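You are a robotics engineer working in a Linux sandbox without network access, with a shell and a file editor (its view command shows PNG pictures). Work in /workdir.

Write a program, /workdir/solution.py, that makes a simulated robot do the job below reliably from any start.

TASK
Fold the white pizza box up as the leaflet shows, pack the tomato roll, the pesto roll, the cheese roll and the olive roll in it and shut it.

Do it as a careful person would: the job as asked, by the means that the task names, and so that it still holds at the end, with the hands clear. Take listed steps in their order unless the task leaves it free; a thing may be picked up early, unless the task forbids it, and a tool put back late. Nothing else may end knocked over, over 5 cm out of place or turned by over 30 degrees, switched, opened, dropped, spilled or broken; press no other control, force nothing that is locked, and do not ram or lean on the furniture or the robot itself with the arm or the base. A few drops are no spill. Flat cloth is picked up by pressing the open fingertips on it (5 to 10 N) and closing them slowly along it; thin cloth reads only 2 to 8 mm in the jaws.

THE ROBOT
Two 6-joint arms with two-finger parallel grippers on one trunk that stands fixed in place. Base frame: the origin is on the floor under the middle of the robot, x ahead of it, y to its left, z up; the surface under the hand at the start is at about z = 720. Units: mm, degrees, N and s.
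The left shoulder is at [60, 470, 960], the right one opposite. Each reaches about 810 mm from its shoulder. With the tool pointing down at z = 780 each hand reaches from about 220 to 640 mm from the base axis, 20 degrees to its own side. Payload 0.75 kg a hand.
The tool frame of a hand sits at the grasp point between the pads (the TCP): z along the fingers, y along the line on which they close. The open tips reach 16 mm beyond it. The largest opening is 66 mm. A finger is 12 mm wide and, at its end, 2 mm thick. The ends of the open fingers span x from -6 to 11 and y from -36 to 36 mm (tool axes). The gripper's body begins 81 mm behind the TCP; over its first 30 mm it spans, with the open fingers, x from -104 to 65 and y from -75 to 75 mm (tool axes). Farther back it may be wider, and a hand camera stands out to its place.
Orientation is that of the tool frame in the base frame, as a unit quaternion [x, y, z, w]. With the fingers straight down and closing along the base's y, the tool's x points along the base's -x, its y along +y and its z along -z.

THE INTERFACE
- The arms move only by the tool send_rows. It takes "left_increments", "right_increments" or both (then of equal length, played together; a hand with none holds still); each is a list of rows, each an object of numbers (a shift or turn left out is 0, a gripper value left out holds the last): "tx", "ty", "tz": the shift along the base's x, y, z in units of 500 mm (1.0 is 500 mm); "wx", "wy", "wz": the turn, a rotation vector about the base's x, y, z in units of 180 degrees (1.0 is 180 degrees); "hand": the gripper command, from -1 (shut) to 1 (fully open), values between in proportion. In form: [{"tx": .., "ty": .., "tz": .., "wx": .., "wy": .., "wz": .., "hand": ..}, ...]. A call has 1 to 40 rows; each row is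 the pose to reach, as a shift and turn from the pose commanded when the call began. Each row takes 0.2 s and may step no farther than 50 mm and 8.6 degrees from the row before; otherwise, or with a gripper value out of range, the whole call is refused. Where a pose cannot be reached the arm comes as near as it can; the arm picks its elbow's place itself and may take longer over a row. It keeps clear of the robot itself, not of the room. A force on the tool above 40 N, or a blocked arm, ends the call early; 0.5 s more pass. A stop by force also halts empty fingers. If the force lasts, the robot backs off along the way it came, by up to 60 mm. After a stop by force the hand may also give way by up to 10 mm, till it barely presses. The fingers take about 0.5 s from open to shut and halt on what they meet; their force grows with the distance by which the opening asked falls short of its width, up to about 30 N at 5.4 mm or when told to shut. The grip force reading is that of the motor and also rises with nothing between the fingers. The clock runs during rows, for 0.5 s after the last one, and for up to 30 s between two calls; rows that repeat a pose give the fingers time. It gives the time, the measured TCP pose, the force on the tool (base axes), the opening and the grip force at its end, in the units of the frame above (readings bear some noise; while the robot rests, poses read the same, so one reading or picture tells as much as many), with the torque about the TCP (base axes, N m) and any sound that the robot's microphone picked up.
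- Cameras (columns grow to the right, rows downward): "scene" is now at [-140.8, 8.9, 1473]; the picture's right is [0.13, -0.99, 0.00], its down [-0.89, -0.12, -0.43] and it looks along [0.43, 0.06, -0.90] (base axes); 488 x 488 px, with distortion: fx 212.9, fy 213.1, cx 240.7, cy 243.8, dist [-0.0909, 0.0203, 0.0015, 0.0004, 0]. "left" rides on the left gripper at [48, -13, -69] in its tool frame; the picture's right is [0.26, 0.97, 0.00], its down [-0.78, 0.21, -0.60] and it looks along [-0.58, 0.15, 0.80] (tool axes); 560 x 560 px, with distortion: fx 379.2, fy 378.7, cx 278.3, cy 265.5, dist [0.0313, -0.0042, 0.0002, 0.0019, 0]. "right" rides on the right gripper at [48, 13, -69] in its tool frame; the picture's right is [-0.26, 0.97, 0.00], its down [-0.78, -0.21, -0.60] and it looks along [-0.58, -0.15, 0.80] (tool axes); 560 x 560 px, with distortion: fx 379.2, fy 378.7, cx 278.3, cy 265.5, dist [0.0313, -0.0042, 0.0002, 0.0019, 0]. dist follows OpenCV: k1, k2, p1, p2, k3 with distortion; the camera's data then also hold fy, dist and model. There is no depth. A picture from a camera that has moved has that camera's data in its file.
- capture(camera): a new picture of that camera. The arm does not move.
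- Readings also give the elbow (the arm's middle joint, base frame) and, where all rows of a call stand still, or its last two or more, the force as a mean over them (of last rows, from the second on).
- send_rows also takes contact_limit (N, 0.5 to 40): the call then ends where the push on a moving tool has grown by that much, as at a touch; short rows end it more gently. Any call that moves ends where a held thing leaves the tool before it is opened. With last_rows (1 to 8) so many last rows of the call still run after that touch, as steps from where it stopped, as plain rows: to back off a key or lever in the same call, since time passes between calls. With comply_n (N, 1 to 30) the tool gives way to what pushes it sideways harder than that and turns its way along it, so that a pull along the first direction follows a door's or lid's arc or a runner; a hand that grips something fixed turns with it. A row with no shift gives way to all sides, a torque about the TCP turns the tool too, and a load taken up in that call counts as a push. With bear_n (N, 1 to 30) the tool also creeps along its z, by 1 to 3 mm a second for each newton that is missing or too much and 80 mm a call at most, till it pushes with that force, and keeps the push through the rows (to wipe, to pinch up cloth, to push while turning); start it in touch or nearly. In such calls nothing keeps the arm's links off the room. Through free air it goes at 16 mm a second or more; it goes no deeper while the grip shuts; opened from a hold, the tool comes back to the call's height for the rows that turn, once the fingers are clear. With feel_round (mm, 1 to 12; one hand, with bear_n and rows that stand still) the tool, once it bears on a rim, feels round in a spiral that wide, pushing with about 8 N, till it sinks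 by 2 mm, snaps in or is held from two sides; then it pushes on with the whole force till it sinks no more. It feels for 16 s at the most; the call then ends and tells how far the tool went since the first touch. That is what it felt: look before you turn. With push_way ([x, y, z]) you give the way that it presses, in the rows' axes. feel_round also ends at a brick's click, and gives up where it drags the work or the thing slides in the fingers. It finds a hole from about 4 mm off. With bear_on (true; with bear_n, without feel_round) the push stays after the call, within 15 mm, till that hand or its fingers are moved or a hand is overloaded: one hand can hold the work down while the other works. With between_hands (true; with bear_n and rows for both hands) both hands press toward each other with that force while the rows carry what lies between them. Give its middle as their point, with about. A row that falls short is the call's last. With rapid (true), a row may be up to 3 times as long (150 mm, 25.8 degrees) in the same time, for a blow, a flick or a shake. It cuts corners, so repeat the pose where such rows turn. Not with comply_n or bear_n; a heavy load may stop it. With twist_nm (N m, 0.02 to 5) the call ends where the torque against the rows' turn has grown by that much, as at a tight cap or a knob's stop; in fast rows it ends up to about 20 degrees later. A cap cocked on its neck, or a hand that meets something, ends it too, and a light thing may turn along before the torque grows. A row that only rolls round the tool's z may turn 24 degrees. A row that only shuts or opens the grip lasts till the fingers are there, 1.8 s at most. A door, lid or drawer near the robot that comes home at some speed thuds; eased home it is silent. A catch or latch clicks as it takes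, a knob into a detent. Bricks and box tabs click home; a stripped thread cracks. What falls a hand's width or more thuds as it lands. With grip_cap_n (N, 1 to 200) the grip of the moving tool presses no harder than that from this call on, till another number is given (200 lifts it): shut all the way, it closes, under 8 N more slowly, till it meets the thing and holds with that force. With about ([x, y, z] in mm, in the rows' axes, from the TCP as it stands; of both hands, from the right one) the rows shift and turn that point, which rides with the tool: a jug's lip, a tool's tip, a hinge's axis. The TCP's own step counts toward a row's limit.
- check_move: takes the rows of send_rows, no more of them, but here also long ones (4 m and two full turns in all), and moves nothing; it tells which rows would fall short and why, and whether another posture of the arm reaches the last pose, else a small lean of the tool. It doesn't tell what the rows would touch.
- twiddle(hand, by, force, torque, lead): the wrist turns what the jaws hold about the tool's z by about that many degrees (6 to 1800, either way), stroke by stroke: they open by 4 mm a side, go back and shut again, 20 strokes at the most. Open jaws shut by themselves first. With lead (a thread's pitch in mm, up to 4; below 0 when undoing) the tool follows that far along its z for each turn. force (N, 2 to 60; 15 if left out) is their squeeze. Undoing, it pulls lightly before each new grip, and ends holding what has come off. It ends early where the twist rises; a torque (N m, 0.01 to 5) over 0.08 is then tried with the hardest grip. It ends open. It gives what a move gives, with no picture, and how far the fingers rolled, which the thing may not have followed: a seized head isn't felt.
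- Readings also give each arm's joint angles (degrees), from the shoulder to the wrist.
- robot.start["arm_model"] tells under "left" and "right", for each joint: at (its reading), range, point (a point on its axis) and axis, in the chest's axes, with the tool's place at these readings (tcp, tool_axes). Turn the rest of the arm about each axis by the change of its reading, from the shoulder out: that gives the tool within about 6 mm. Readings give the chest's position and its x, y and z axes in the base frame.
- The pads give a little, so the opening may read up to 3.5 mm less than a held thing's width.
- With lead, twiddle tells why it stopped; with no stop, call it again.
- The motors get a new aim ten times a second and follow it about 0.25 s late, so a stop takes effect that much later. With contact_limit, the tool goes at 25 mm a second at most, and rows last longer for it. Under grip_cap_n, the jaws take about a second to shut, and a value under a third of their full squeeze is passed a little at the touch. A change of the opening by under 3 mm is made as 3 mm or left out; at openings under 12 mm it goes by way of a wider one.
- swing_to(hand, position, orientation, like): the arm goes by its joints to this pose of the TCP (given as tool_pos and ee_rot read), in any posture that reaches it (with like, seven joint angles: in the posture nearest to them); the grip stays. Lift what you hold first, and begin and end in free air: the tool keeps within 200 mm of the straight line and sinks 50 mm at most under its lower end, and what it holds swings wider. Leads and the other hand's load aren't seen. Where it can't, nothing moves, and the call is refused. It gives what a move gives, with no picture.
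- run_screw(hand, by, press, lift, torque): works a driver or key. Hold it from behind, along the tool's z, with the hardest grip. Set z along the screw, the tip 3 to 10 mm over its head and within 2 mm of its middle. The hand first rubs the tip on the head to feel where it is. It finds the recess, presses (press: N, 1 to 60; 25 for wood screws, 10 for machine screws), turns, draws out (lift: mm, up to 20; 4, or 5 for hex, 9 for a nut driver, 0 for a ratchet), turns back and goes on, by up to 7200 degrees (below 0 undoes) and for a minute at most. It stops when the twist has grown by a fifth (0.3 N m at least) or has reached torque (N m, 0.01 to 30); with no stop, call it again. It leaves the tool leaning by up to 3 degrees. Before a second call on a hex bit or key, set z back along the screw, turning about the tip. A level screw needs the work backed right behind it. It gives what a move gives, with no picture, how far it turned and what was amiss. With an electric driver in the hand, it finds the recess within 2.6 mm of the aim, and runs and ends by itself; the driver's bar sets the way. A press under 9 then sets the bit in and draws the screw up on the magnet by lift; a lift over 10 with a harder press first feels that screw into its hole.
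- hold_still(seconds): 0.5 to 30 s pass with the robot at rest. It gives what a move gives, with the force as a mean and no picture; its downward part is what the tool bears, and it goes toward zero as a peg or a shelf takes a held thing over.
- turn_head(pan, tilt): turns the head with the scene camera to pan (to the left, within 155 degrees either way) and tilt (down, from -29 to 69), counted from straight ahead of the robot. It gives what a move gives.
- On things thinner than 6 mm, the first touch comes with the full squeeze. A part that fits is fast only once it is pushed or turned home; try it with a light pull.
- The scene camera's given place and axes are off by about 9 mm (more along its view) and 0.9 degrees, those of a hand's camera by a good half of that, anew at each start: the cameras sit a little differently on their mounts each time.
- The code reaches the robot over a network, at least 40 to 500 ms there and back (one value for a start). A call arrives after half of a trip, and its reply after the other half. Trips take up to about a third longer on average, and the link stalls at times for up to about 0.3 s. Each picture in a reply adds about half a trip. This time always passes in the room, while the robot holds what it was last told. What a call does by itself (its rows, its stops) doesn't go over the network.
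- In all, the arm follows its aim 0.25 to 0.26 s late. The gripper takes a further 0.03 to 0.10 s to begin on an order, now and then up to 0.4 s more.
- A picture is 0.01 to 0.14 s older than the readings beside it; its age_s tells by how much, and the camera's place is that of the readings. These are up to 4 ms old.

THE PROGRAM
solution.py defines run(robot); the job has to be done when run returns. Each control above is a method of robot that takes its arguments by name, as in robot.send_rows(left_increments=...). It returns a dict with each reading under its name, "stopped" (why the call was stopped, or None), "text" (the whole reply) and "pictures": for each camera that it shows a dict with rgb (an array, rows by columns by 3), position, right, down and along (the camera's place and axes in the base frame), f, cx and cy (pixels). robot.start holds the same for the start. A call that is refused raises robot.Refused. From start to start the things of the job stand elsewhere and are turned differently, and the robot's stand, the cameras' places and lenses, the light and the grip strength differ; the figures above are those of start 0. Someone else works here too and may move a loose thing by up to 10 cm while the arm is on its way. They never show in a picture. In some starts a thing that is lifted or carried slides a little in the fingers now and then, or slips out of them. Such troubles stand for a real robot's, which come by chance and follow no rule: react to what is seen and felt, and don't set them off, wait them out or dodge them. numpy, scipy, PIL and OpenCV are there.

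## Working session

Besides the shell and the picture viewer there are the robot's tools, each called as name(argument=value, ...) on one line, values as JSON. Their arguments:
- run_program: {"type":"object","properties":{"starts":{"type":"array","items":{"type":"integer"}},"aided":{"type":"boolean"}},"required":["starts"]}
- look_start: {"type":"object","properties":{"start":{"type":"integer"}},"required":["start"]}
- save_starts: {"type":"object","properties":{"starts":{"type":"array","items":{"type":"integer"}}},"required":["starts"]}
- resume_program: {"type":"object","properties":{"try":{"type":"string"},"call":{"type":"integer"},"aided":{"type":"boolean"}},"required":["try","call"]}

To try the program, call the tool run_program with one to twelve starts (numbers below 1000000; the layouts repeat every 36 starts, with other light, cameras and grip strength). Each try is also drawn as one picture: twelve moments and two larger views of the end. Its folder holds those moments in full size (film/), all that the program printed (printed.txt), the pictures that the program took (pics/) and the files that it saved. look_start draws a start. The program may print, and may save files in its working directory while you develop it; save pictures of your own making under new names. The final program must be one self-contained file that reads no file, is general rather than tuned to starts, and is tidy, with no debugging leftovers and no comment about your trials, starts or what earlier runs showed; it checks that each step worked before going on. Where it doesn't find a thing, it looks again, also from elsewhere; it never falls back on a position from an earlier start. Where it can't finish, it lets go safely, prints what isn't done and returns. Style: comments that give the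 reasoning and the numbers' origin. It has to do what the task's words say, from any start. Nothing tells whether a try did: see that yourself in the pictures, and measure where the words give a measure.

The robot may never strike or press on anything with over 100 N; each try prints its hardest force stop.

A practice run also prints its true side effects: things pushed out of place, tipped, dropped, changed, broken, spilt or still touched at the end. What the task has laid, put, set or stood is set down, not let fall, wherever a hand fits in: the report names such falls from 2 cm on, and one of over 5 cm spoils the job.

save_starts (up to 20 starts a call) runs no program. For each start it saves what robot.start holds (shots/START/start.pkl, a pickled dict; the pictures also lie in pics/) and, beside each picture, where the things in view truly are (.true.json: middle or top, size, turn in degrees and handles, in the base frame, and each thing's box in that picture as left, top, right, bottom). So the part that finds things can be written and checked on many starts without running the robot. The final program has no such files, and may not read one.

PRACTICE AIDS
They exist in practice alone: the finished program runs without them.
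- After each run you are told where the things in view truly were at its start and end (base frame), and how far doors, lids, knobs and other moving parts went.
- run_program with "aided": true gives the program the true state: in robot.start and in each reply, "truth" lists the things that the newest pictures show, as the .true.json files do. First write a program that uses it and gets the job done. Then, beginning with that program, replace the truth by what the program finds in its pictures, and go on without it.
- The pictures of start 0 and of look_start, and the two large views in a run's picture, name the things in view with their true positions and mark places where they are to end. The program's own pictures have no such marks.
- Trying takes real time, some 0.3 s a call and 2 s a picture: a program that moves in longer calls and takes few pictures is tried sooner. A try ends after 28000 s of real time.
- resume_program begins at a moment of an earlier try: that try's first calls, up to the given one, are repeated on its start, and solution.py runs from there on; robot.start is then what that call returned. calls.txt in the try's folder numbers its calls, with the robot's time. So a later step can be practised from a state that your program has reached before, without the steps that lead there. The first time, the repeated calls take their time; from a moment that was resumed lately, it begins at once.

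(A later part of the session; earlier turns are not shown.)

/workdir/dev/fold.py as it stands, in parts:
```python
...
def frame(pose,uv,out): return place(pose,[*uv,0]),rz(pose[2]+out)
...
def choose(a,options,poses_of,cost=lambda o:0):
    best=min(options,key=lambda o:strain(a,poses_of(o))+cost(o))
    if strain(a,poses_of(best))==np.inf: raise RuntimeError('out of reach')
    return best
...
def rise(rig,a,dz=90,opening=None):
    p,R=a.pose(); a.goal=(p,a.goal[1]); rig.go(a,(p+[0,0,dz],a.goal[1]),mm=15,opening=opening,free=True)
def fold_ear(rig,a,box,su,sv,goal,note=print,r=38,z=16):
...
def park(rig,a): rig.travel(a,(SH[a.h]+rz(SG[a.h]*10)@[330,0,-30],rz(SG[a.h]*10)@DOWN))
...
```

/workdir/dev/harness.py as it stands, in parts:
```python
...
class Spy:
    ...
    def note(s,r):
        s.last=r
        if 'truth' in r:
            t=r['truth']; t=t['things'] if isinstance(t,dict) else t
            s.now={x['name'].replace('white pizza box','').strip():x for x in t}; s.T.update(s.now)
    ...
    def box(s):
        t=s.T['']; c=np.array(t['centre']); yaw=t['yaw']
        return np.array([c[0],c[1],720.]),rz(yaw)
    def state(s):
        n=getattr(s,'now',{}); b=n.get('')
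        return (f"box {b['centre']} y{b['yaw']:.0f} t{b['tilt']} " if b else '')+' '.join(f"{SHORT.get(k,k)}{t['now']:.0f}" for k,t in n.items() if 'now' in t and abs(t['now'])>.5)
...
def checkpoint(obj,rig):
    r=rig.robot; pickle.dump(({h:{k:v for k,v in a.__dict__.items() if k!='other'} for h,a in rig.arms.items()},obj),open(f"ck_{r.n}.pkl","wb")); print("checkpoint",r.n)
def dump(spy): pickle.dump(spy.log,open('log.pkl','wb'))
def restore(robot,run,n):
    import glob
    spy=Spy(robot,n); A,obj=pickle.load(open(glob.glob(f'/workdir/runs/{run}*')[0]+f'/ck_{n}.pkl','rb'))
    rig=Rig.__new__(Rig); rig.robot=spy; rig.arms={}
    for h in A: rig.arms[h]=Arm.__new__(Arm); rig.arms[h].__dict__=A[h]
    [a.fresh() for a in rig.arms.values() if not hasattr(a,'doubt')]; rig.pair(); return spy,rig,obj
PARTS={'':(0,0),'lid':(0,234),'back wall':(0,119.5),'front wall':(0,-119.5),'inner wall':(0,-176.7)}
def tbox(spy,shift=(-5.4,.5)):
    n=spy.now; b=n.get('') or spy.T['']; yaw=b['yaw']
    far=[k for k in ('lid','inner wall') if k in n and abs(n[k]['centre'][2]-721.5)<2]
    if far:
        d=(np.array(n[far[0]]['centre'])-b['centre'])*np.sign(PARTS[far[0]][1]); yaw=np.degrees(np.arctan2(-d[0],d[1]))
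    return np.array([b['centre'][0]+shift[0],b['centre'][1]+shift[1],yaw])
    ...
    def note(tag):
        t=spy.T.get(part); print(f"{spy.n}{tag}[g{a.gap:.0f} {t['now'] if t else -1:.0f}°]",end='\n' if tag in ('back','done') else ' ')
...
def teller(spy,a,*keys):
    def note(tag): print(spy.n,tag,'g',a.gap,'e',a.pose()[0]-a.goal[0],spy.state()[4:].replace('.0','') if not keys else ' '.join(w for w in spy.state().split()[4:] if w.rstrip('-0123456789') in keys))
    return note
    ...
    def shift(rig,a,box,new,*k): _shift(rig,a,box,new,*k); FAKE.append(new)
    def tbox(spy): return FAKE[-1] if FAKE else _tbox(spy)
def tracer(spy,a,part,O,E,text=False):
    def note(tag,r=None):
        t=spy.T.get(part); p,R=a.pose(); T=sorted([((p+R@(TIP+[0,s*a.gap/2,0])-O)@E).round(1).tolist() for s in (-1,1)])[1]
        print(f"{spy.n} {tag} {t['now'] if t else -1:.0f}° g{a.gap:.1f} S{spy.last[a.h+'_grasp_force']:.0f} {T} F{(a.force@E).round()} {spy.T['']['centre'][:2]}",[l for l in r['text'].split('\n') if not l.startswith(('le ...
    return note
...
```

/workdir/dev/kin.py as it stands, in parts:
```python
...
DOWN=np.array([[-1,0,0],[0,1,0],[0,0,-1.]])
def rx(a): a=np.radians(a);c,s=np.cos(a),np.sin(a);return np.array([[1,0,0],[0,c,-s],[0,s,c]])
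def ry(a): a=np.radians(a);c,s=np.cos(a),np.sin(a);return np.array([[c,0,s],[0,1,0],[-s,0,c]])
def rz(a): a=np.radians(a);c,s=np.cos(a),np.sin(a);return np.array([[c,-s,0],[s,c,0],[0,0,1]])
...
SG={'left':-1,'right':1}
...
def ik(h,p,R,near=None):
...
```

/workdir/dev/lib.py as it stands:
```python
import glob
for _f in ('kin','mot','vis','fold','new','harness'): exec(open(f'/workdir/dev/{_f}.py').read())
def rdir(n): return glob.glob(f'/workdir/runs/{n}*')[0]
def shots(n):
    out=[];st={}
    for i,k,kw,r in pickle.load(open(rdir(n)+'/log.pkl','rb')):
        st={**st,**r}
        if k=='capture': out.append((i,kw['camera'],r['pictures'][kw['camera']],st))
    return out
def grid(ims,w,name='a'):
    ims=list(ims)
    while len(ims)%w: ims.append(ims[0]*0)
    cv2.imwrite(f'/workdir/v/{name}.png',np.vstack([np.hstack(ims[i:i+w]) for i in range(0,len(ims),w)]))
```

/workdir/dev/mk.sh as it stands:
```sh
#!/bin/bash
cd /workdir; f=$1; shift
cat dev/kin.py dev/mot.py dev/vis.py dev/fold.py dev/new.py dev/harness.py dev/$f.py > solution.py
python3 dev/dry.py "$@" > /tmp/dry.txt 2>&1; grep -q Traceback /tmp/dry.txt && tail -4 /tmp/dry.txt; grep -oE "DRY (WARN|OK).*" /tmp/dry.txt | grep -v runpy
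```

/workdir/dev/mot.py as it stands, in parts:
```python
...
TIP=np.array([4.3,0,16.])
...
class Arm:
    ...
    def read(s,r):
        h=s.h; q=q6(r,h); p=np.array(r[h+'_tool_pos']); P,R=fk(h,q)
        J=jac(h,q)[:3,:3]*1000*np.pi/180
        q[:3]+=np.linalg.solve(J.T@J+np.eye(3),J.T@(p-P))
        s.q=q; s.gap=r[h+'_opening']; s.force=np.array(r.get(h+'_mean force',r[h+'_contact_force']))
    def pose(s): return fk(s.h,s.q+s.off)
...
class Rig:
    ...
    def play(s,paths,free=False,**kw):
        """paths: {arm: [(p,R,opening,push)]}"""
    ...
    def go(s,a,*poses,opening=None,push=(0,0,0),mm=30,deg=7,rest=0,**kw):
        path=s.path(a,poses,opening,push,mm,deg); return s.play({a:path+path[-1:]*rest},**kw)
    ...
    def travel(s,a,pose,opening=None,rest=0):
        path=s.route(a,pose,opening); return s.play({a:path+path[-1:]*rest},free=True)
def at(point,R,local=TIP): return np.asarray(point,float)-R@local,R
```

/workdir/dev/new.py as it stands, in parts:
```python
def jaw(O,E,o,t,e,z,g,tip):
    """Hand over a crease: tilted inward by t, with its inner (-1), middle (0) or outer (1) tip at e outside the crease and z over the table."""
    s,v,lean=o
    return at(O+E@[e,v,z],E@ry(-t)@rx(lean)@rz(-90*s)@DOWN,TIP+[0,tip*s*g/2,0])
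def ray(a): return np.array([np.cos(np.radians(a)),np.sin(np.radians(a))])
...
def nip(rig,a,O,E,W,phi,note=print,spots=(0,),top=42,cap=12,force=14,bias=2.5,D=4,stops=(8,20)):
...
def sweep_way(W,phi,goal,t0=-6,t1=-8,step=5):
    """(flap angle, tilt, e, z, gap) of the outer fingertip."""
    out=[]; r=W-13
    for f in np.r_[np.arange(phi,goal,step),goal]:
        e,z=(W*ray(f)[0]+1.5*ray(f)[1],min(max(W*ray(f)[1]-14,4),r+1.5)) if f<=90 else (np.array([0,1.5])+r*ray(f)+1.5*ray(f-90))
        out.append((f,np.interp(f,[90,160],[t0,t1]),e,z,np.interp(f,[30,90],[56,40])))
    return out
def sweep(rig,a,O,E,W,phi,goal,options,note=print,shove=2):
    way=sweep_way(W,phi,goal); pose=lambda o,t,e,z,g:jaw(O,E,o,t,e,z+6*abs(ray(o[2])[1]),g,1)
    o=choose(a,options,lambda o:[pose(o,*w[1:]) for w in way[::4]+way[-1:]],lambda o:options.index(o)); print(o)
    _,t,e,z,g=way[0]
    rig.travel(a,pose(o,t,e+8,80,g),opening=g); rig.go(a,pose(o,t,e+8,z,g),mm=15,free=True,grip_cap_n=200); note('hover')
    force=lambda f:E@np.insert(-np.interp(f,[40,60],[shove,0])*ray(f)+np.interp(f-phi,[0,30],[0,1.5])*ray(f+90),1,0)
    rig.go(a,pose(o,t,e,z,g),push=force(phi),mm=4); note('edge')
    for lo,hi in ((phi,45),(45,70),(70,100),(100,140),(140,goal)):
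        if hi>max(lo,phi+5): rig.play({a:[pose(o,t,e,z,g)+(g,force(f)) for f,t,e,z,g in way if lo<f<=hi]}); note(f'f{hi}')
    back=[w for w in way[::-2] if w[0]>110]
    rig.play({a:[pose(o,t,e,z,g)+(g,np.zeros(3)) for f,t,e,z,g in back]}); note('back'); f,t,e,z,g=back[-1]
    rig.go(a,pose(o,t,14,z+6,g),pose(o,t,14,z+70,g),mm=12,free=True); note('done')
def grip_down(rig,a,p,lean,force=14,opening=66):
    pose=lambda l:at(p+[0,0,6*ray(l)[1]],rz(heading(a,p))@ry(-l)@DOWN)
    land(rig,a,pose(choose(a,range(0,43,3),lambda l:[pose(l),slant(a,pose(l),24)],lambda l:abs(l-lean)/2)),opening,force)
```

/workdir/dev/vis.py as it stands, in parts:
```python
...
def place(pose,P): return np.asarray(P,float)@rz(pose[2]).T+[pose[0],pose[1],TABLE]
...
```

resume_program(try="038_start35", call=98, aided=true)

```text
start 35: the program crashed; ended at 328 s after 51 calls; force stops 0; side effects: none; picture: runs/039_start35/film.png
truly, at the start (base frame, mm): white pizza box middle [417.0, 109.0, 721.0], turned 4.0 degrees; tomato roll middle [300.0, -289.0, 742.0], turned 177.0 degrees; white pizza box inside top [417.0, 111.0, 723.0], turned 4.0 degrees; pesto roll middle [390.0, -294.0, 742.0], turned -103.0 degrees; cheese roll middle [306.0, -193.0, 742.0], turned -23.0 degrees; olive roll middle [396.0, -198.0, 742.0], turned 57.0 degrees; white pizza box left side middle [293.0, 100.0, 721.0], turned to 0.0 degrees (shut 90.0, open 0.0); white pizza box left front ear middle [302.0, -19.0, 721.0], turned to -0.0 degrees (shut 90.0, open 0.0); white pizza box front wall middle [426.0, -10.0, 721.0], turned to -0.0 degrees (shut 90.0, open 0.0); white pizza box wall top middle [428.0, -39.0, 721.0], turned to -0.0 degrees (shut 90.0, open 0.0); white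 pizza box inner wall middle [430.0, -67.0, 721.0], turned to -0.0 degrees (shut 90.0, open 0.0); white pizza box left back ear middle [284.0, 219.0, 721.0], turned to 0.0 degrees (shut 90.0, open 0.0); white pizza box back wall middle [409.0, 229.0, 721.0], turned to -0.0 degrees (shut 90.0, open 0.0); serving board middle [348.0, -243.0, 726.0], turned 177.0 degrees; white pizza box right side middle [542.0, 119.0, 721.0], turned to 0.0 degrees (shut 90.0, open 0.0); white pizza box right front ear middle [550.0, -1.0, 721.0], turned to -0.0 degrees (shut 90.0, open 0.0)
truly, at the end (base frame, mm): white pizza box middle [463.0, 250.0, 721.0], turned 0.0 degrees; tomato roll middle [300.0, -289.0, 742.0], turned 177.0 degrees; white pizza box inside top [463.0, 252.0, 723.0], turned 0.0 degrees; pesto roll middle [390.0, -294.0, 742.0], turned -103.0 degrees; cheese roll middle [306.0, -193.0, 742.0], turned -23.0 degrees; olive roll middle [396.0, -198.0, 742.0], turned 57.0 degrees; white pizza box left side middle [339.0, 251.0, 731.0], turned to 20.6 degrees (shut 90.0, open 0.0); white pizza box left front ear middle [339.0, 131.0, 731.0], turned to 0.5 degrees (shut 90.0, open 0.0); white pizza box left back ear middle [340.0, 370.0, 730.0], turned to 0.0 degrees (shut 90.0, open 0.0); white pizza box front wall middle [462.0, 131.0, 722.0], turned to 0.1 degrees (shut 90.0, open 0.0); white pizza box back wall middle [463.0, 370.0, 721.0], turned to -0.0 degrees (shut 90.0, open 0.0); white pizza box wall top middle [462.0, 102.0, 722.0], turned to -0.1 degrees (shut 90.0, open 0.0); white pizza box inner wall middle [462.0, 73.0, 722.0], turned to 0.1 degrees (shut 90.0, open 0.0); white pizza box right side middle [569.0, 250.0, 746.0], turned to 73.9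 degrees (shut 90.0, open 0.0); white pizza box right front ear middle [569.0, 130.0, 746.0], turned to -1.0 degrees (shut 90.0, open 0.0); white pizza box left lid wing middle [349.0, 488.0, 722.0], turned to 0.1 degrees (shut 90.0, open 0.0)
truly, parts that move: white pizza box left side turns from 90 (shut) to 0 (open) degrees: 0 at the start, 0 to 47.2 on the way, 20.6 at the end; white pizza box left front ear turns from 90 (shut) to 0 (open) degrees: -0 at the start, -0 to 0.5 on the way, 0.5 at the end; white pizza box front wall turns from 90 (shut) to 0 (open) degrees: -0 at the start, -0 to 0.5 on the way, 0.1 at the end; white pizza box wall top turns from 90 (shut) to 0 (open) degrees: -0 at the start, -0.1 to -0 on the way, -0.1 at the end; white pizza box inner wall turns from 90 (shut) to 0 (open) degrees: -0 at the start, -0 to 0.1 on the way, 0.1 at the end; white pizza box left back ear turns from 90 (shut) to 0 (open) degrees: 0 at the start, 0 to 0 on the way, 0 at the end; white pizza box back wall turns from 90 (shut) to 0 (open) degrees: -0 at the start, -0.9 to 0.1 on the way, -0 at the end; white pizza box right side turns from 90 (shut) to 0 (open) degrees: 0 at the start, 0 to 138.8 on the way, 73.9 at the end
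[397.0, 262.0, 722.0] y-4 t0 RS28
checkpoint 107
(1, -20, 0)
109 hover 28° g56.6 S0 [52.0, -17.6, 7.5] F[-18.   7.   6.] [397.0, 262.0] 
110 edge 28° g56.6 S0 [43.5, -20.9, 8.1] F[23. -9. -8.] [397.0, 262.0] 
111 f45 41° g54.3 S1 [35.0, -20.3, 18.5] F[ 25. -10.  -9.] [397.0, 262.0] 
112 f70 63° g47.1 S2 [20.3, -20.0, 32.3] F[25. -9. -8.] [397.0, 262.0] 
113 f100 89° g41.4 S3 [-2.0, -18.3, 38.5] F[ 25. -10.  -8.] [394.0, 263.0] 
114 f140 125° g41.4 S2 [-23.1, -18.2, 32.2] F[21. -7. -4.] [394.0, 263.0] 
115 f168 139° g40.3 S1 [-26.5, -19.4, 23.5] F[13. -2. 19.] [394.0, 263.0] 
116 back 107° g40.3 S0 [-13.2, -19.1, 38.3] F[-15.   8.   4.] [394.0, 263.0] 
117 done 74° g40.3 S0 [12.8, -19.5, 105.8] F[-3.  1. -9.] [394.0, 263.0] 
box [394.0, 263.0, 722.0] y-3 t0 RS74 RFE-1
box [393.0, 260.0, 722.0] y-3 t0 RS74 RFE-1
132 land 0° g64.6 S0 [55.8, 2.3, 0.2] F[-7.  8. 22.] [457.0, 250.0] 
134 close 0° g54.0 S10 [53.0, 1.9, 0.3] F[ 2.  3. 21.] [456.0, 250.0] 
135 t20 3° g46.4 S0 [43.1, 2.1, 18.5] F[15. -7. 19.] [458.0, 250.0] 
136 t42 3° g44.8 S0 [32.7, 3.0, 33.5] F[18. -7. 22.] [458.0, 250.0] 
138 done 3° g56.2 S0 [43.0, -0.7, 110.7] F[-2.  1. -8.] [459.0, 250.0] 
143 land 3° g65.4 S0 [56.8, 1.7, 0.2] F[-4.  4. 22.] [459.0, 250.0] 
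145 close 3° g53.2 S11 [53.0, 1.2, 0.4] F[ 3.  2. 24.] [457.0, 250.0] 
146 t20 27° g52.1 S11 [48.8, 1.5, 21.0] F[20. -8. 22.] [458.0, 250.0] 
147 t42 47° g47.1 S7 [36.1, 2.8, 35.7] F[11. -3. 26.] [461.0, 250.0] 
149 done 21° g58.9 S0 [45.4, 0.3, 112.2] F[-6.  3. -8.] [463.0, 250.0] 
Traceback (most recent call last):
  File "solution.py", line 495, in run
    b=tbox(spy); grip_down(rig,R,place(b,[*hold_at,3]),35,10); print(R.force,spy.state()); checkpoint(b,rig)
                 ~~~~~~~~~^^^^^^^^^^^^^^^^^^^^^^^^^^^^^^^^^^^
  File "solution.py", line 416, in grip_down
    land(rig,a,pose(choose(a,range(0,43,3),lambda l:[pose(l),slant(a,pose(l),24)],lambda l:abs(l-lean)/2)),opening,force)
                    ~~~~~~^^^^^^^^^^^^^^^^^^^^^^^^^^^^^^^^^^^^^^^^^^^^^^^^^^^^^^^^^^^^^^^^^^^^^^^^^^^^^^^
  File "solution.py", line 306, in choose
    if strain(a,poses_of(best))==np.inf: raise RuntimeError('out of reach')
                                         ^^^^^^^^^^^^^^^^^^^^^^^^^^^^^^^^^^
RuntimeError: out of reach
```

```bash
cd /workdir; python3 - <<'E'
s=open('dev/new.py').read()
s=s.replace("np.interp(f-phi,[0,30],[0,1.5])*ray(f+90)","5.2*(f-max(phi,.56*(f-8)))/np.interp(f,[70,100],[W,W-13])*ray(f+90)")
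s=s.replace("rig.play({a:[pose(o,t,e,z,g)+(g,np.zeros(3)) for f,t,e,z,g in back]})","rig.play({a:[pose(o,t,e,z,g)+(g,force(f)*(f-110)/(goal-110)) for f,t,e,z,g in back]})")
open('dev/new.py','w').write(s)
s=open('dev/harness.py').read()
s=s.replace("shift=(-5.4,.5)","shift=(-7,.5)")
open('dev/harness.py','w').write(s)
E
cat > dev/e18.py <<'E'
def run(robot):
    spy,rig,b=restore(robot,'039',107); L=rig.arms['left']; R=rig.arms['right']; quiet=lambda t:0
    try:
        for part,su,hold_at,options in (('right side',1,(-20,-135),[(s,v,0) for v in (-20,10) for s in (1,-1)]),('left side',-1,(0,-135),[(s,v,0) for v in (10,-20) for s in (1,-1)])):
            for i in range(3):
                O,E=frame(tbox(spy),(su*99,0),90-90*su); phi=spy.T[part]['now']
                if phi>13: break
                tr=tracer(spy,L,part,O,E); nip(rig,L,O,E,51.2,phi,lambda t:t[0] in 'ct' and tr(t),(0,-30),force=13,stops=(20,))
            if su==-1: b=tbox(spy); grip_down(rig,R,place(b,[*hold_at,3]),35,10); checkpoint(b,rig)
            O,E=frame(tbox(spy),(su*99,0),90-90*su); tr=tracer(spy,L,part,O,E)
            sweep(rig,L,O,E,51.2,phi,170,options,lambda t:t[0] in 'fd' and tr(t))
            rise(rig,R,60); print(spy.state())
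            if spy.T[part]['now']<50: return
            if su==1: park(rig,R); shift(rig,L,tbox(spy),np.array([445,230,0]),1); print(spy.state())
        park(rig,R); checkpoint(b,rig)
    finally: dump(spy)
E
dev/mk.sh e18 039 107
```

```text
DRY OK 11 calls 21 s
```

resume_program(try="039_start35", call=107, aided=true)

```text
start 35: the program ran to its end; ended at 377 s after 68 calls; force stops 2, the hardest at 40 N; side effects: none; picture: runs/040_start35/film.png
truly, at the start (base frame, mm): white pizza box middle [417.0, 109.0, 721.0], turned 4.0 degrees; tomato roll middle [300.0, -289.0, 742.0], turned 177.0 degrees; white pizza box inside top [417.0, 111.0, 723.0], turned 4.0 degrees; pesto roll middle [390.0, -294.0, 742.0], turned -103.0 degrees; cheese roll middle [306.0, -193.0, 742.0], turned -23.0 degrees; olive roll middle [396.0, -198.0, 742.0], turned 57.0 degrees; white pizza box left side middle [293.0, 100.0, 721.0], turned to 0.0 degrees (shut 90.0, open 0.0); white pizza box left front ear middle [302.0, -19.0, 721.0], turned to -0.0 degrees (shut 90.0, open 0.0); white pizza box front wall middle [426.0, -10.0, 721.0], turned to -0.0 degrees (shut 90.0, open 0.0); white pizza box wall top middle [428.0, -39.0, 721.0], turned to -0.0 degrees (shut 90.0, open 0.0); white pizza box inner wall middle [430.0, -67.0, 721.0], turned to -0.0 degrees (shut 90.0, open 0.0); white pizza box left back ear middle [284.0, 219.0, 721.0], turned to 0.0 degrees (shut 90.0, open 0.0); white pizza box back wall middle [409.0, 229.0, 721.0], turned to -0.0 degrees (shut 90.0, open 0.0); serving board middle [348.0, -243.0, 726.0], turned 177.0 degrees; white pizza box right side middle [542.0, 119.0, 721.0], turned to 0.0 degrees (shut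 90.0, open 0.0); white pizza box right front ear middle [550.0, -1.0, 721.0], turned to -0.0 degrees (shut 90.0, open 0.0)
truly, at the end (base frame, mm): white pizza box middle [469.0, 225.0, 722.0], turned -1.0 degrees; tomato roll middle [300.0, -289.0, 742.0], turned 177.0 degrees; white pizza box inside top [469.0, 227.0, 723.0], turned -1.0 degrees; pesto roll middle [390.0, -294.0, 742.0], turned -103.0 degrees; cheese roll middle [306.0, -193.0, 742.0], turned -23.0 degrees; olive roll middle [396.0, -198.0, 742.0], turned 57.0 degrees; white pizza box left side middle [366.0, 228.0, 747.0], turned to 80.4 degrees (shut 90.0, open 0.0); white pizza box left back ear middle [366.0, 347.0, 746.0], turned to -5.4 degrees (shut 90.0, open 0.0); white pizza box left front ear middle [359.0, 108.0, 746.0], turned to -7.9 degrees (shut 90.0, open 0.0); white pizza box back wall middle [472.0, 345.0, 721.0], turned to 0.0 degrees (shut 90.0, open 0.0); white pizza box front wall middle [466.0, 106.0, 722.0], turned to 0.0 degrees (shut 90.0, open 0.0); white pizza box right side middle [572.0, 223.0, 747.0], turned to 81.0 degrees (shut 90.0, open 0.0); white pizza box wall top middle [465.0, 77.0, 722.0], turned to -0.1 degrees (shut 90.0, open 0.0); white pizza box inner wall middle [464.0, 48.0, 722.0], turned to 0.1 degrees (shut 90.0, open 0.0); white pizza box left lid wing middle [360.0, 466.0, 722.0], turned to 0.2 degrees (shut 90.0, open 0.0); white pizza box right front ear middle [573.0, 103.0, 746.0], turned to -8.0 degrees (shut 90.0, open 0.0)
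truly, parts that move: white pizza box left side turns from 90 (shut) to 0 (open) degrees: 0 at the start, 0 to 145.3 on the way, 80.4 at the end; white pizza box left front ear turns from 90 (shut) to 0 (open) degrees: -0 at the start, -23.3 to 0.1 on the way, -7.9 at the end; white pizza box front wall turns from 90 (shut) to 0 (open) degrees: -0 at the start, -0 to 0.8 on the way, 0 at the end; white pizza box wall top turns from 90 (shut) to 0 (open) degrees: -0 at the start, -0.1 to -0 on the way, -0.1 at the end; white pizza box inner wall turns from 90 (shut) to 0 (open) degrees: -0 at the start, -0 to 0.1 on the way, 0.1 at the end; white pizza box left back ear turns from 90 (shut) to 0 (open) degrees: 0 at the start, -19.7 to 0.2 on the way, -5.4 at the end; white pizza box back wall turns from 90 (shut) to 0 (open) degrees: -0 at the start, -1.1 to -0 on the way, 0 at the end; white pizza box right side turns from 90 (shut) to 0 (open) degrees: 0 at the start, 0 to 146 on the way, 81 at the end
(1, -20, 0)
111 f45 42° g54.3 S1 [36.1, -20.9, 18.9] F[23. -9. -9.] [397.0, 262.0] 
112 f70 67° g46.4 S2 [17.9, -21.1, 32.8] F[ 25. -10.  -8.] [397.0, 262.0] 
113 f100 106° g41.8 S2 [-10.5, -19.1, 37.0] F[24. -9. -8.] [394.0, 262.0] 
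114 f140 140° g41.4 S2 [-30.7, -18.7, 27.7] F[22. -6. 13.] [394.0, 262.0] 
115 f170 146° g39.9 S0 [-30.7, -19.3, 22.8] F[11. -1. 30.] [394.0, 262.0] 
117 done 82° g40.3 S0 [13.8, -19.3, 107.2] F[-4.  1. -9.] [394.0, 262.0] 
box [393.0, 260.0, 722.0] y-3 t0 RS81 RFE-8
box [452.0, 229.0, 722.0] y0 t0 RS82 RFE-8
132 close 0° g53.6 S10 [51.6, 1.1, 0.4] F[-0.  4. 21.] [450.0, 229.0] 
133 t20 1° g45.2 S0 [41.0, 1.9, 18.5] F[14. -7. 18.] [452.0, 229.0] 
134 t42 1° g43.3 S0 [31.0, 2.3, 32.3] F[18. -9. 22.] [452.0, 229.0] 
143 close 1° g54.0 S10 [52.2, 0.5, 0.5] F[ 3.  1. 23.] [452.0, 228.0] 
144 t20 25° g52.8 S10 [47.9, 1.2, 20.9] F[18. -9. 22.] [452.0, 228.0] 
145 t42 8° g44.1 S0 [30.8, 1.8, 33.0] F[18. -8. 21.] [455.0, 228.0] 
154 close 8° g57.4 S10 [51.7, -0.2, 0.8] F[-3.  5. 21.] [453.0, 228.0] 
155 t20 31° g53.6 S10 [44.7, 0.9, 21.2] F[18. -9. 21.] [456.0, 228.0] 
156 t42 48° g47.9 S10 [32.2, 1.5, 35.8] F[ 21. -10.  25.] [460.0, 228.0] 
checkpoint 163
(-1, -20, 0)
167 f45 36° g54.0 S2 [37.9, -18.5, 19.7] F[  6.  -2. -12.] [464.0, 227.0] 
168 f70 58° g47.5 S3 [21.6, -19.4, 31.5] F[ 9. -3. -8.] [466.0, 226.0] 
169 f100 96° g40.3 S2 [-7.5, -18.5, 39.3] F[15. -8.  4.] [467.0, 226.0] 
170 f140 135° g40.3 S1 [-30.5, -18.4, 28.2] F[14. -6. 13.] [468.0, 226.0] 
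STOPPED stopped in row 7 (left hand): the force on the tool passed its limit at 40 N (the readings are from after the stop); the commanded pose is now the measured one
171 f170 143° g39.9 S1 [-34.3, -18.2, 24.7] F[ 2. -1.  4.] [468.0, 225.0] 
STOPPED stopped in row 3 (left hand): the force on the tool passed its limit at 40 N (the readings are from after the stop); the commanded pose is now the measured one
173 done 80° g39.1 S0 [15.4, -19.7, 104.1] F[  2.  -2. -10.] [469.0, 225.0] 
box [469.0, 225.0, 722.0] y-1 t0 LS80 RFE-8 LBE-5 LFE-8 RS81
checkpoint 175
```

```bash
cd /workdir; tail -24 runs/024_start35/printed.txt | cut -c1-150; ls runs/024_start35 runs/024_start35/film | head -40
```

```text
box [413.0, 270.0, 722.0] y4 t0 IW15 RFE76 LFE72 RS80 LS80 RBE78 LBE79
checkpoint 251
(1, -20, -10)
255 w1 g 0.0 e [-0.6 -1.  -1.5] IW14 LS80 LFE72
256 w2 g 0.0 e [ 0.7 -0.  -0.6] IW24 WT4 FW3 LS80 LFE72
257 w3 g 0.0 e [0.6 2.3 2.4] IW28 WT8 FW9 LS80 LFE72
258 w4 g 0.0 e [ 0.4  0.7 -1. ] IW29 WT8 FW15 LFE72 LS80
259 w5 g 0.0 e [ 0.4  0.1 -0.6] IW30 WT9 FW24 LFE72 LS80
260 w6 g 0.0 e [0.1 0.7 0.2] IW30 WT9 FW35 LFE72 LS80
261 w7 g 19.8 e [ 0.2  0.  -1.2] IW29 WT9 FW53 LFE77 LS76
262 w8 g 35.7 e [ 0.2 -0.3  1. ] IW29 WT9 FW66 LFE82 LS74
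263 w9 g 47.5 e [0.1 0.8 3.1] IW29 WT9 FW80 LFE86 LS74
264 w10 g 50.9 e [1.1 1.5 3.6] WT11 IW33 FW92 LFE98 LS75
265 w11 g 45.6 e [1.1 3.1 7.2] WT16 IW41 FW95 LFE111 LS74
266 w12 g 43.7 e [ 2.2  5.3 10.4] WT17 IW49 FW99 LFE127 LS71
267 w13 g 37.6 e [ 3.   7.6 17.3] WT18 IW53 FW101 LFE132 LS70
268 w14 g 33.8 e [ 3.1 11.4 23.5] WT18 IW54 FW102 LFE134 LS70
269 w15 g 26.2 e [ 4.  13.1 27.9] IW55 WT18 FW102 LFE135 LS70
270 w16 g 18.6 e [ 5.  14.9 27.4] WT21 IW54 FW104 LFE147 LS70
271 w17 g 10.6 e [ 4.9 15.4 29.1] WT22 IW53 FW104 LFE145 LS69
272 shut g 0.0 e [ 5.1 15.4 29.8] WT23 IW49 FW103 LFE140 LS69
273 open g 40.3 e [ 6.8  9.2 23.9] WT34 IW46 FW107 LFE157 LS67
box [425.0, 76.0, 722.0] y0 t0 IW28 WT15 RBE77 FW60 LBE79 LFE88 RS66 LS66 RFE89 [1.  1.1 1.1 1.  1.2 1. ] [0.9 1.1 1.2 1.  1.2 1. ]
checkpoint 276
runs/024_start35:
calls.txt
ck_232.pkl
ck_251.pkl
ck_276.pkl
film
film.png
log.pkl
pics
printed.txt
solution.py

runs/024_start35/film:
00_410s.png
01_432s.png
02_432s.png
03_459s.png
04_484s.png
05_510s.png
06_510s.png
07_537s.png
08_567s.png
09_598s.png
10_598s.png
11_616s.png
```

```bash
cd /workdir; python3 - <<'E'
s=open('dev/new.py').read()
s=s.replace("5.2*(f-max(phi,.56*(f-8)))/np.interp(f,[70,100],[W,W-13])*ray(f+90)","np.interp(f,[phi,phi+25,100,140],[0,2,3,6])*ray(f+90)")
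s=s.replace("def sweep(rig,a,O,E,W,phi,goal,options,note=print,shove=2):\n    way=sweep_way(W,phi,goal)","def sweep(rig,a,O,E,W,phi,goal,options,note=print,shove=2,t0=-6):\n    way=sweep_way(W,phi,goal,t0,t0-2)")
s+='''def lift_hook(rig,a,box,bent,note=print,top=42):
    def pose(o,al):
        s,lean=o; hinge=np.array([-94,1.5])+58*ray(180-al); up=bent+al-4-al*.25
        return at(place(box,[0,*(hinge+24*ray(180-up))]),rz(box[2])@rx(90-up)@ry(-lean)@rz(90-90*s)@DOWN)
    o=choose(a,[(s,l) for s in (1,-1) for l in (0,10,20,30)],lambda o:[pose(o,al) for al in (0,top)],lambda o:o[1]/3); p,R=pose(o,0)
    rig.travel(a,(p-R[:,2]*60,R),opening=40); rig.go(a,(p,R),mm=15,free=True); rig.go(a,(p,R),opening=0,rest=2,grip_cap_n=200); note('grip')
    rig.go(a,*[pose(o,al) for al in np.linspace(0,top,8)[1:]],push=(0,0,2)); note('up')
    rig.go(a,*[pose(o,al) for al in np.linspace(top,20,4)[1:]]); rig.go(a,a.goal,opening=30,rest=1); p,R=a.goal; rig.go(a,(p-R[:,2]*50,R),mm=15); note('done')
'''
open('dev/new.py','w').write(s)
E
cat > dev/e20.py <<'E'
def run(robot):
    spy,rig,b=restore(robot,'040',175); L=rig.arms['left']; R=rig.arms['right']; quiet=lambda t:0
    try:
        for p in ([350,350,950.],[450,200,900],[350,400,880]): rig.travel(L,(np.array(p),rz(p[2]-900)@DOWN))
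        shift(rig,L,tbox(spy),np.array([412,250,0.]),-1); print(spy.state())
        for su,u in ((-1,70),(1,-55)):
            grip_down(rig,R,place(tbox(spy),[u,-182,3]),35,10,40)
            for sv in (-1,1):
                fold_ear(rig,L,tbox(spy),su,sv,165,lambda t:t=='top' and print(spy.state()),r=40,z=26); print(spy.state())
            rise(rig,R,60)
        park(rig,R); checkpoint(b,rig)
        shift(rig,L,tbox(spy),np.array([425,90,0.]),-1)
        grip_down(rig,L,place(tbox(spy),[0,45,3]),30,10); checkpoint(b,rig); print(spy.state())
        tell=teller(spy,R,'FW','WT','IW','LS','LFE')
        for i in range(4):
            O,E=frame(tbox(spy),(0,-152),-90); phi=spy.T['inner wall']['now']
            if phi>13: break
            tr=tracer(spy,R,'inner wall',O,E); nip(rig,R,O,E,49.5,phi,lambda t:t[0] in 'ct' and tr(t),(0,-15),force=13,stops=(20,),D=3.5,top=36); tell('nip')
        checkpoint(b,rig)
        sweep(rig,R,O,E,49.5,phi,150,[(s,0,l) for l in (0,10) for s in (1,-1)],lambda t:t[0] in 'fd' and tell(t),shove=4); checkpoint(b,rig)
        lift_hook(rig,R,tbox(spy),spy.T['inner wall']['now']+spy.T['wall top']['now'],tell); checkpoint(b,rig)
    finally: dump(spy)
E
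dev/mk.sh e20 040 175
```

```text
  File "/workdir/solution.py", line 306, in choose
    if strain(a,poses_of(best))==np.inf: raise RuntimeError('out of reach')
                                         ^^^^^^^^^^^^^^^^^^^^^^^^^^^^^^^^^^
RuntimeError: out of reach
DRY OK',m.n,'calls',round(m.t),'s')
```

```bash
cd /workdir; grep -B1 -A1 "line" /tmp/dry.txt | tail -16 | cut -c1-200; python3 - <<'E'
exec(open('/workdir/dev/lib.py').read())
for l in (0,10,20):
  for y in (80,100):
    box=np.array([425,y,0.]); O,E=frame(box,(0,-152),-90)
    print(l,y,[ (lambda q:None if q is None else q.round().tolist())(ik('right',*jaw(O,E,(1,0,l),t,-3,3,53,-1))) for t in (0,20,36)])
E
```

```text
Traceback (most recent call last):
  File "/workdir/dev/dry.py", line 42, in <module>
    runpy.run_path('/workdir/solution.py')['run'](m); print('DRY OK',m.n,'calls',round(m.t),'s')
    ~~~~~~~~~~~~~~~~~~~~~~~~~~~~~~~~~~~~~~~~~~~~~^^^
  File "/workdir/solution.py", line 511, in run
    tr=tracer(spy,R,'inner wall',O,E); nip(rig,R,O,E,49.5,phi,lambda t:t[0] in 'ct' and tr(t),(0,-15),force=13,stops=(20,),D=3.5,top=36); tell('nip')
                                       ~~~^^^^^^^^^^^^^^^^^^^^^^^^^^^^^^^^^^^^^^^^^^^^^^^^^^^^^^^^^^^^^^^^^^^^^^^^^^^^^^^^^^^^^^^^^^^^^^
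  File "/workdir/solution.py", line 367, in nip
    o=choose(a,[(s,v,0) for s in (1,-1) for v in spots],lambda o:[slant(a,first(o),24),first(o)]+[jaw(O,E,o,t,-D,CARD,held,-1) for t in np.linspace(0,top,8)],lambda o:spots.index(o[1]))
  File "/workdir/solution.py", line 306, in choose
    if strain(a,poses_of(best))==np.inf: raise RuntimeError('out of reach')
0 80 [[46.0, 51.0, 73.0, 0.0, 57.0, -134.0], [51.0, 64.0, 47.0, -12.0, 86.0, -126.0], None]
0 100 [[48.0, 53.0, 67.0, 0.0, 59.0, -132.0], [52.0, 69.0, 35.0, -12.0, 92.0, -126.0], None]
10 80 [[49.0, 47.0, 82.0, -11.0, 45.0, -124.0], [54.0, 58.0, 59.0, -21.0, 74.0, -120.0], [57.0, 76.0, 26.0, -28.0, 103.0, -126.0]]
10 100 [[51.0, 49.0, 76.0, -10.0, 48.0, -123.0], [55.0, 62.0, 51.0, -20.0, 79.0, -120.0], None]
20 80 [[53.0, 45.0, 89.0, -27.0, 37.0, -107.0], [57.0, 54.0, 69.0, -30.0, 66.0, -111.0], [60.0, 67.0, 46.0, -35.0, 89.0, -119.0]]
20 100 [[54.0, 47.0, 84.0, -25.0, 40.0, -108.0], [58.0, 58.0, 62.0, -29.0, 69.0, -112.0], [61.0, 74.0, 33.0, -35.0, 95.0, -122.0]]
```

```bash
cd /workdir; cat > dev/e20.py <<'E'
def run(robot):
    spy,rig,b=restore(robot,'040',175); L=rig.arms['left']; R=rig.arms['right']; quiet=lambda t:0
    try:
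        for p in ([350,350,950.],[450,200,900],[350,400,880]): rig.travel(L,(np.array(p),rz(p[2]-900)@DOWN))
        shift(rig,L,tbox(spy),np.array([412,250,0.]),-1); print(spy.state())
        for su,u in ((-1,70),(1,-55)):
            grip_down(rig,R,place(tbox(spy),[u,-182,3]),35,10,40)
            for sv in (-1,1):
                fold_ear(rig,L,tbox(spy),su,sv,165,quiet,r=40,z=26); print(spy.state())
            rise(rig,R,60)
        park(rig,R); checkpoint(b,rig)
        tell=teller(spy,R,'FW','WT','IW','LS','LFE')
        for i in range(4):
            O,E=frame(tbox(spy),(0,-152),-90); phi=spy.T['inner wall']['now']
            if phi>13: break
            tr=tracer(spy,L,'inner wall',O,E); nip(rig,L,O,E,49.5,phi,lambda t:t[0] in 'ct' and tr(t),(0,-15),force=13,stops=(20,),D=3.5,top=36); tell('nip')
        shift(rig,L,tbox(spy),np.array([425,85,0.]),-1)
        grip_down(rig,L,place(tbox(spy),[0,45,3]),30,10); checkpoint(b,rig); print(spy.state())
        O,E=frame(tbox(spy),(0,-152),-90)
        sweep(rig,R,O,E,49.5,phi,150,[(s,0,l) for l in (0,10) for s in (1,-1)],lambda t:t[0] in 'fd' and tell(t),shove=4); checkpoint(b,rig)
        lift_hook(rig,R,tbox(spy),max(60,spy.T['inner wall']['now']+spy.T['wall top']['now']),tell); checkpoint(b,rig)
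    finally: dump(spy)
E
dev/mk.sh e20 040 175
```

```text
DRY OK 130 calls 235 s
```

resume_program(try="040_start35", call=175, aided=true)

```text
start 35: the program crashed; ended at 426 s after 23 calls; force stops 2, the hardest at 40 N; side effects: none; picture: runs/041_start35/film.png
truly, at the start (base frame, mm): white pizza box middle [417.0, 109.0, 721.0], turned 4.0 degrees; tomato roll middle [300.0, -289.0, 742.0], turned 177.0 degrees; white pizza box inside top [417.0, 111.0, 723.0], turned 4.0 degrees; pesto roll middle [390.0, -294.0, 742.0], turned -103.0 degrees; cheese roll middle [306.0, -193.0, 742.0], turned -23.0 degrees; olive roll middle [396.0, -198.0, 742.0], turned 57.0 degrees; white pizza box left side middle [293.0, 100.0, 721.0], turned to 0.0 degrees (shut 90.0, open 0.0); white pizza box left front ear middle [302.0, -19.0, 721.0], turned to -0.0 degrees (shut 90.0, open 0.0); white pizza box front wall middle [426.0, -10.0, 721.0], turned to -0.0 degrees (shut 90.0, open 0.0); white pizza box wall top middle [428.0, -39.0, 721.0], turned to -0.0 degrees (shut 90.0, open 0.0); white pizza box inner wall middle [430.0, -67.0, 721.0], turned to -0.0 degrees (shut 90.0, open 0.0); white pizza box left back ear middle [284.0, 219.0, 721.0], turned to 0.0 degrees (shut 90.0, open 0.0); white pizza box back wall middle [409.0, 229.0, 721.0], turned to -0.0 degrees (shut 90.0, open 0.0); serving board middle [348.0, -243.0, 726.0], turned 177.0 degrees; white pizza box right side middle [542.0, 119.0, 721.0], turned to 0.0 degrees (shut 90.0, open 0.0); white pizza box right front ear middle [550.0, -1.0, 721.0], turned to -0.0 degrees (shut 90.0, open 0.0)
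truly, at the end (base frame, mm): white pizza box middle [380.0, 279.0, 722.0], turned 20.0 degrees; tomato roll middle [300.0, -289.0, 742.0], turned 177.0 degrees; white pizza box inside top [380.0, 280.0, 723.0], turned 20.0 degrees; pesto roll middle [390.0, -294.0, 742.0], turned -103.0 degrees; cheese roll middle [306.0, -193.0, 742.0], turned -23.0 degrees; olive roll middle [396.0, -198.0, 742.0], turned 57.0 degrees; white pizza box inner wall middle [440.0, 112.0, 722.0], turned to 0.1 degrees (shut 90.0, open 0.0); white pizza box left front ear middle [343.0, 157.0, 751.0], turned to 67.2 degrees (shut 90.0, open 0.0); white pizza box wall top middle [430.0, 139.0, 722.0], turned to -0.1 degrees (shut 90.0, open 0.0); white pizza box front wall middle [421.0, 166.0, 722.0], turned to 0.4 degrees (shut 90.0, open 0.0); white pizza box right front ear middle [521.0, 202.0, 746.0], turned to -8.0 degrees (shut 90.0, open 0.0); white pizza box left side middle [283.0, 244.0, 747.0], turned to 80.6 degrees (shut 90.0, open 0.0); white pizza box right side middle [478.0, 313.0, 747.0], turned to 80.8 degrees (shut 90.0, open 0.0); white pizza box left back ear middle [241.0, 356.0, 746.0], turned to -5.4 degrees (shut 90.0, open 0.0); white pizza box back wall middle [340.0, 392.0, 722.0], turned to -0.0 degrees (shut 90.0, open 0.0); white pizza box right back ear middle [442.0, 427.0, 746.0], turned to -8.2 degrees (shut 90.0, open 0.0)
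truly, parts that move: white pizza box left side turns from 90 (shut) to 0 (open) degrees: 0 at the start, 0 to 145.3 on the way, 80.6 at the end; white pizza box left front ear turns from 90 (shut) to 0 (open) degrees: -0 at the start, -23.3 to 142.4 on the way, 67.2 at the end; white pizza box front wall turns from 90 (shut) to 0 (open) degrees: -0 at the start, -0 to 0.8 on the way, 0.4 at the end; white pizza box wall top turns from 90 (shut) to 0 (open) degrees: -0 at the start, -0.1 to -0 on the way, -0.1 at the end; white pizza box inner wall turns from 90 (shut) to 0 (open) degrees: -0 at the start, -0 to 0.1 on the way, 0.1 at the end; white pizza box left back ear turns from 90 (shut) to 0 (open) degrees: 0 at the start, -19.7 to 0.2 on the way, -5.4 at the end; white pizza box back wall turns from 90 (shut) to 0 (open) degrees: -0 at the start, -1.1 to 0.2 on the way, -0 at the end; white pizza box right side turns from 90 (shut) to 0 (open) degrees: 0 at the start, 0 to 146 on the way, 80.8 at the end
box [419.0, 247.0, 722.0] y-1 t0 LS80 LFE-8 LBE-5 RS81 RFE-8 RBE-8
(-1, 20) box [380.0, 279.0, 722.0] y20 t0 LFE67 RFE-8 LS81 RS81 LBE-5 RBE-8
Traceback (most recent call last):
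  File "solution.py", line 502, in run
    fold_ear(rig,L,tbox(spy),su,sv,165,quiet,r=40,z=26); print(spy.state())
    ~~~~~~~~^^^^^^^^^^^^^^^^^^^^^^^^^^^^^^^^^^^^^^^^^^^
  File "solution.py", line 319, in fold_ear
    s=choose(a,[(s,l) for s in (1,-1) for l in (-20,-10,0,10,20)],lambda s:[pose(t,s) for t in np.linspace(0,goal,12)],lambda o:abs(o[1])/2); print(s,end=' ')
  File "solution.py", line 306, in choose
    if strain(a,poses_of(best))==np.inf: raise RuntimeError('out of reach')
                                         ^^^^^^^^^^^^^^^^^^^^^^^^^^^^^^^^^^
RuntimeError: out of reach
```

```bash
cd /workdir; cat >> dev/new.py <<'E'
def push_ear(rig,a,box,su,sv,goal,note=print,r=38,z=22):
    def row(o,f):
        s,lean,tilt=o; e=-r*ray(f)[1]-1.5; g=max(0,np.interp(f,[25,75,110,140],[e,14,14,1.5])-e)
        R=rz(box[2])@ry(-su*tilt)@rx(lean)@rz(-90*s*su)@DOWN
        return at(place(box,[su*(99+e),sv*(90.7+r*ray(f)[0]),z]),R,TIP-[0,s*g/2,0])+(g,np.zeros(3))
    e0=lambda o:row(o,-32); F=np.r_[np.arange(-32,goal,9),goal]
    o=choose(a,[(s,l*SG[a.h],t) for s in (1,-1) for l in (0,10,20,30) for t in (0,8)],lambda o:[row(o,f)[:2] for f in F[::3]],lambda o:abs(o[1])/3+o[2]); print(o,end=' ')
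    p,R=e0(o)[:2]; rig.travel(a,(p+[0,0,60],R),opening=0); rig.go(a,(p,R),mm=15,free=True,grip_cap_n=200)
    for lo,hi in ((-32,20),(20,60),(60,100),(100,135),(135,goal)): rig.play({a:[row(o,f) for f in F if lo<f<=hi]}); note(f'f{hi}')
    rig.play({a:[row(o,f) for f in (140,120,100,85,70,60)]}); rise(rig,a,60); note('done')
E
cat > dev/e20.py <<'E'
def run(robot):
    spy,rig,b=restore(robot,'040',175); L=rig.arms['left']; R=rig.arms['right']; quiet=lambda t:0
    try:
        for p in ([350,350,950.],[450,200,900],[350,400,880]): rig.travel(L,(np.array(p),rz(p[2]-900)@DOWN))
        tell=teller(spy,R,'FW','WT','IW','LS','LFE')
        for i in range(4):
            O,E=frame(tbox(spy),(0,-152),-90); phi=spy.T['inner wall']['now']
            if phi>13: break
            tr=tracer(spy,L,'inner wall',O,E); nip(rig,L,O,E,49.5,phi,lambda t:t[0] in 'ct' and tr(t),(-30,-15),force=13,stops=(20,),D=3.5,top=36); tell('nip')
        shift(rig,L,tbox(spy),np.array([425,85,0.]),-1); park(rig,L); checkpoint(b,rig)
        for holder,a,sv in ((R,L,1),(L,R,-1)):
            grip_down(rig,holder,place(tbox(spy),[0,-45*sv,3]),30,10)
            for su in (-1,1):
                S='LR'[su>0]; push_ear(rig,a,tbox(spy),su,sv,160,teller(spy,a,S+'S',S+'FB'[sv>0]+'E') if su*sv<0 else quiet); print(spy.state())
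            if sv>0: rise(rig,R,60); park(rig,R)
        checkpoint(b,rig)
    finally: dump(spy)
E
dev/mk.sh e20 040 175
```

```text
DRY WARN call 101 right {'straight', 'limit1', 'reach'} [ 43.  70.  23.  13.  61. 131.]
DRY WARN call 102 right {'reach'} [ 43.  70.  23.  13.  61. 131.]
DRY WARN call 103 right {'reach'} [ 40.  55.  50.  16.  49. 124.]
DRY WARN call 104 right {'reach'} [ 40.  57.  38.  15.  57. 127.]
DRY OK 104 calls 183 s
```

```bash
cd /workdir; sed -i 's/for l in (0,10,20,30) for t in (0,8)\],lambda o:\[row(o,f)\[:2\] for f in F\[::3\]\]/for l in (0,10,20,30,38) for t in (0,8)],lambda o:[row(o,f)[:2] for f in F[::-2]]/' dev/new.py; sed -i 's/np.array(\[425,85,0.\])/np.array([415,75,0.])/' dev/e20.py; dev/mk.sh e20 040 175; grep -oE "^\(.?1, .*\) " /tmp/dry.txt | cut -c1-20
```

```text
DRY WARN call 100 right {'limit1'} [ 39.  68.  33.  40.  53. -66.]
DRY OK 102 calls 177 s
(1, -20, 8) 
(-1, 0, 0) 
(1, 10, 0) 
(-1, 38, 0) 
```

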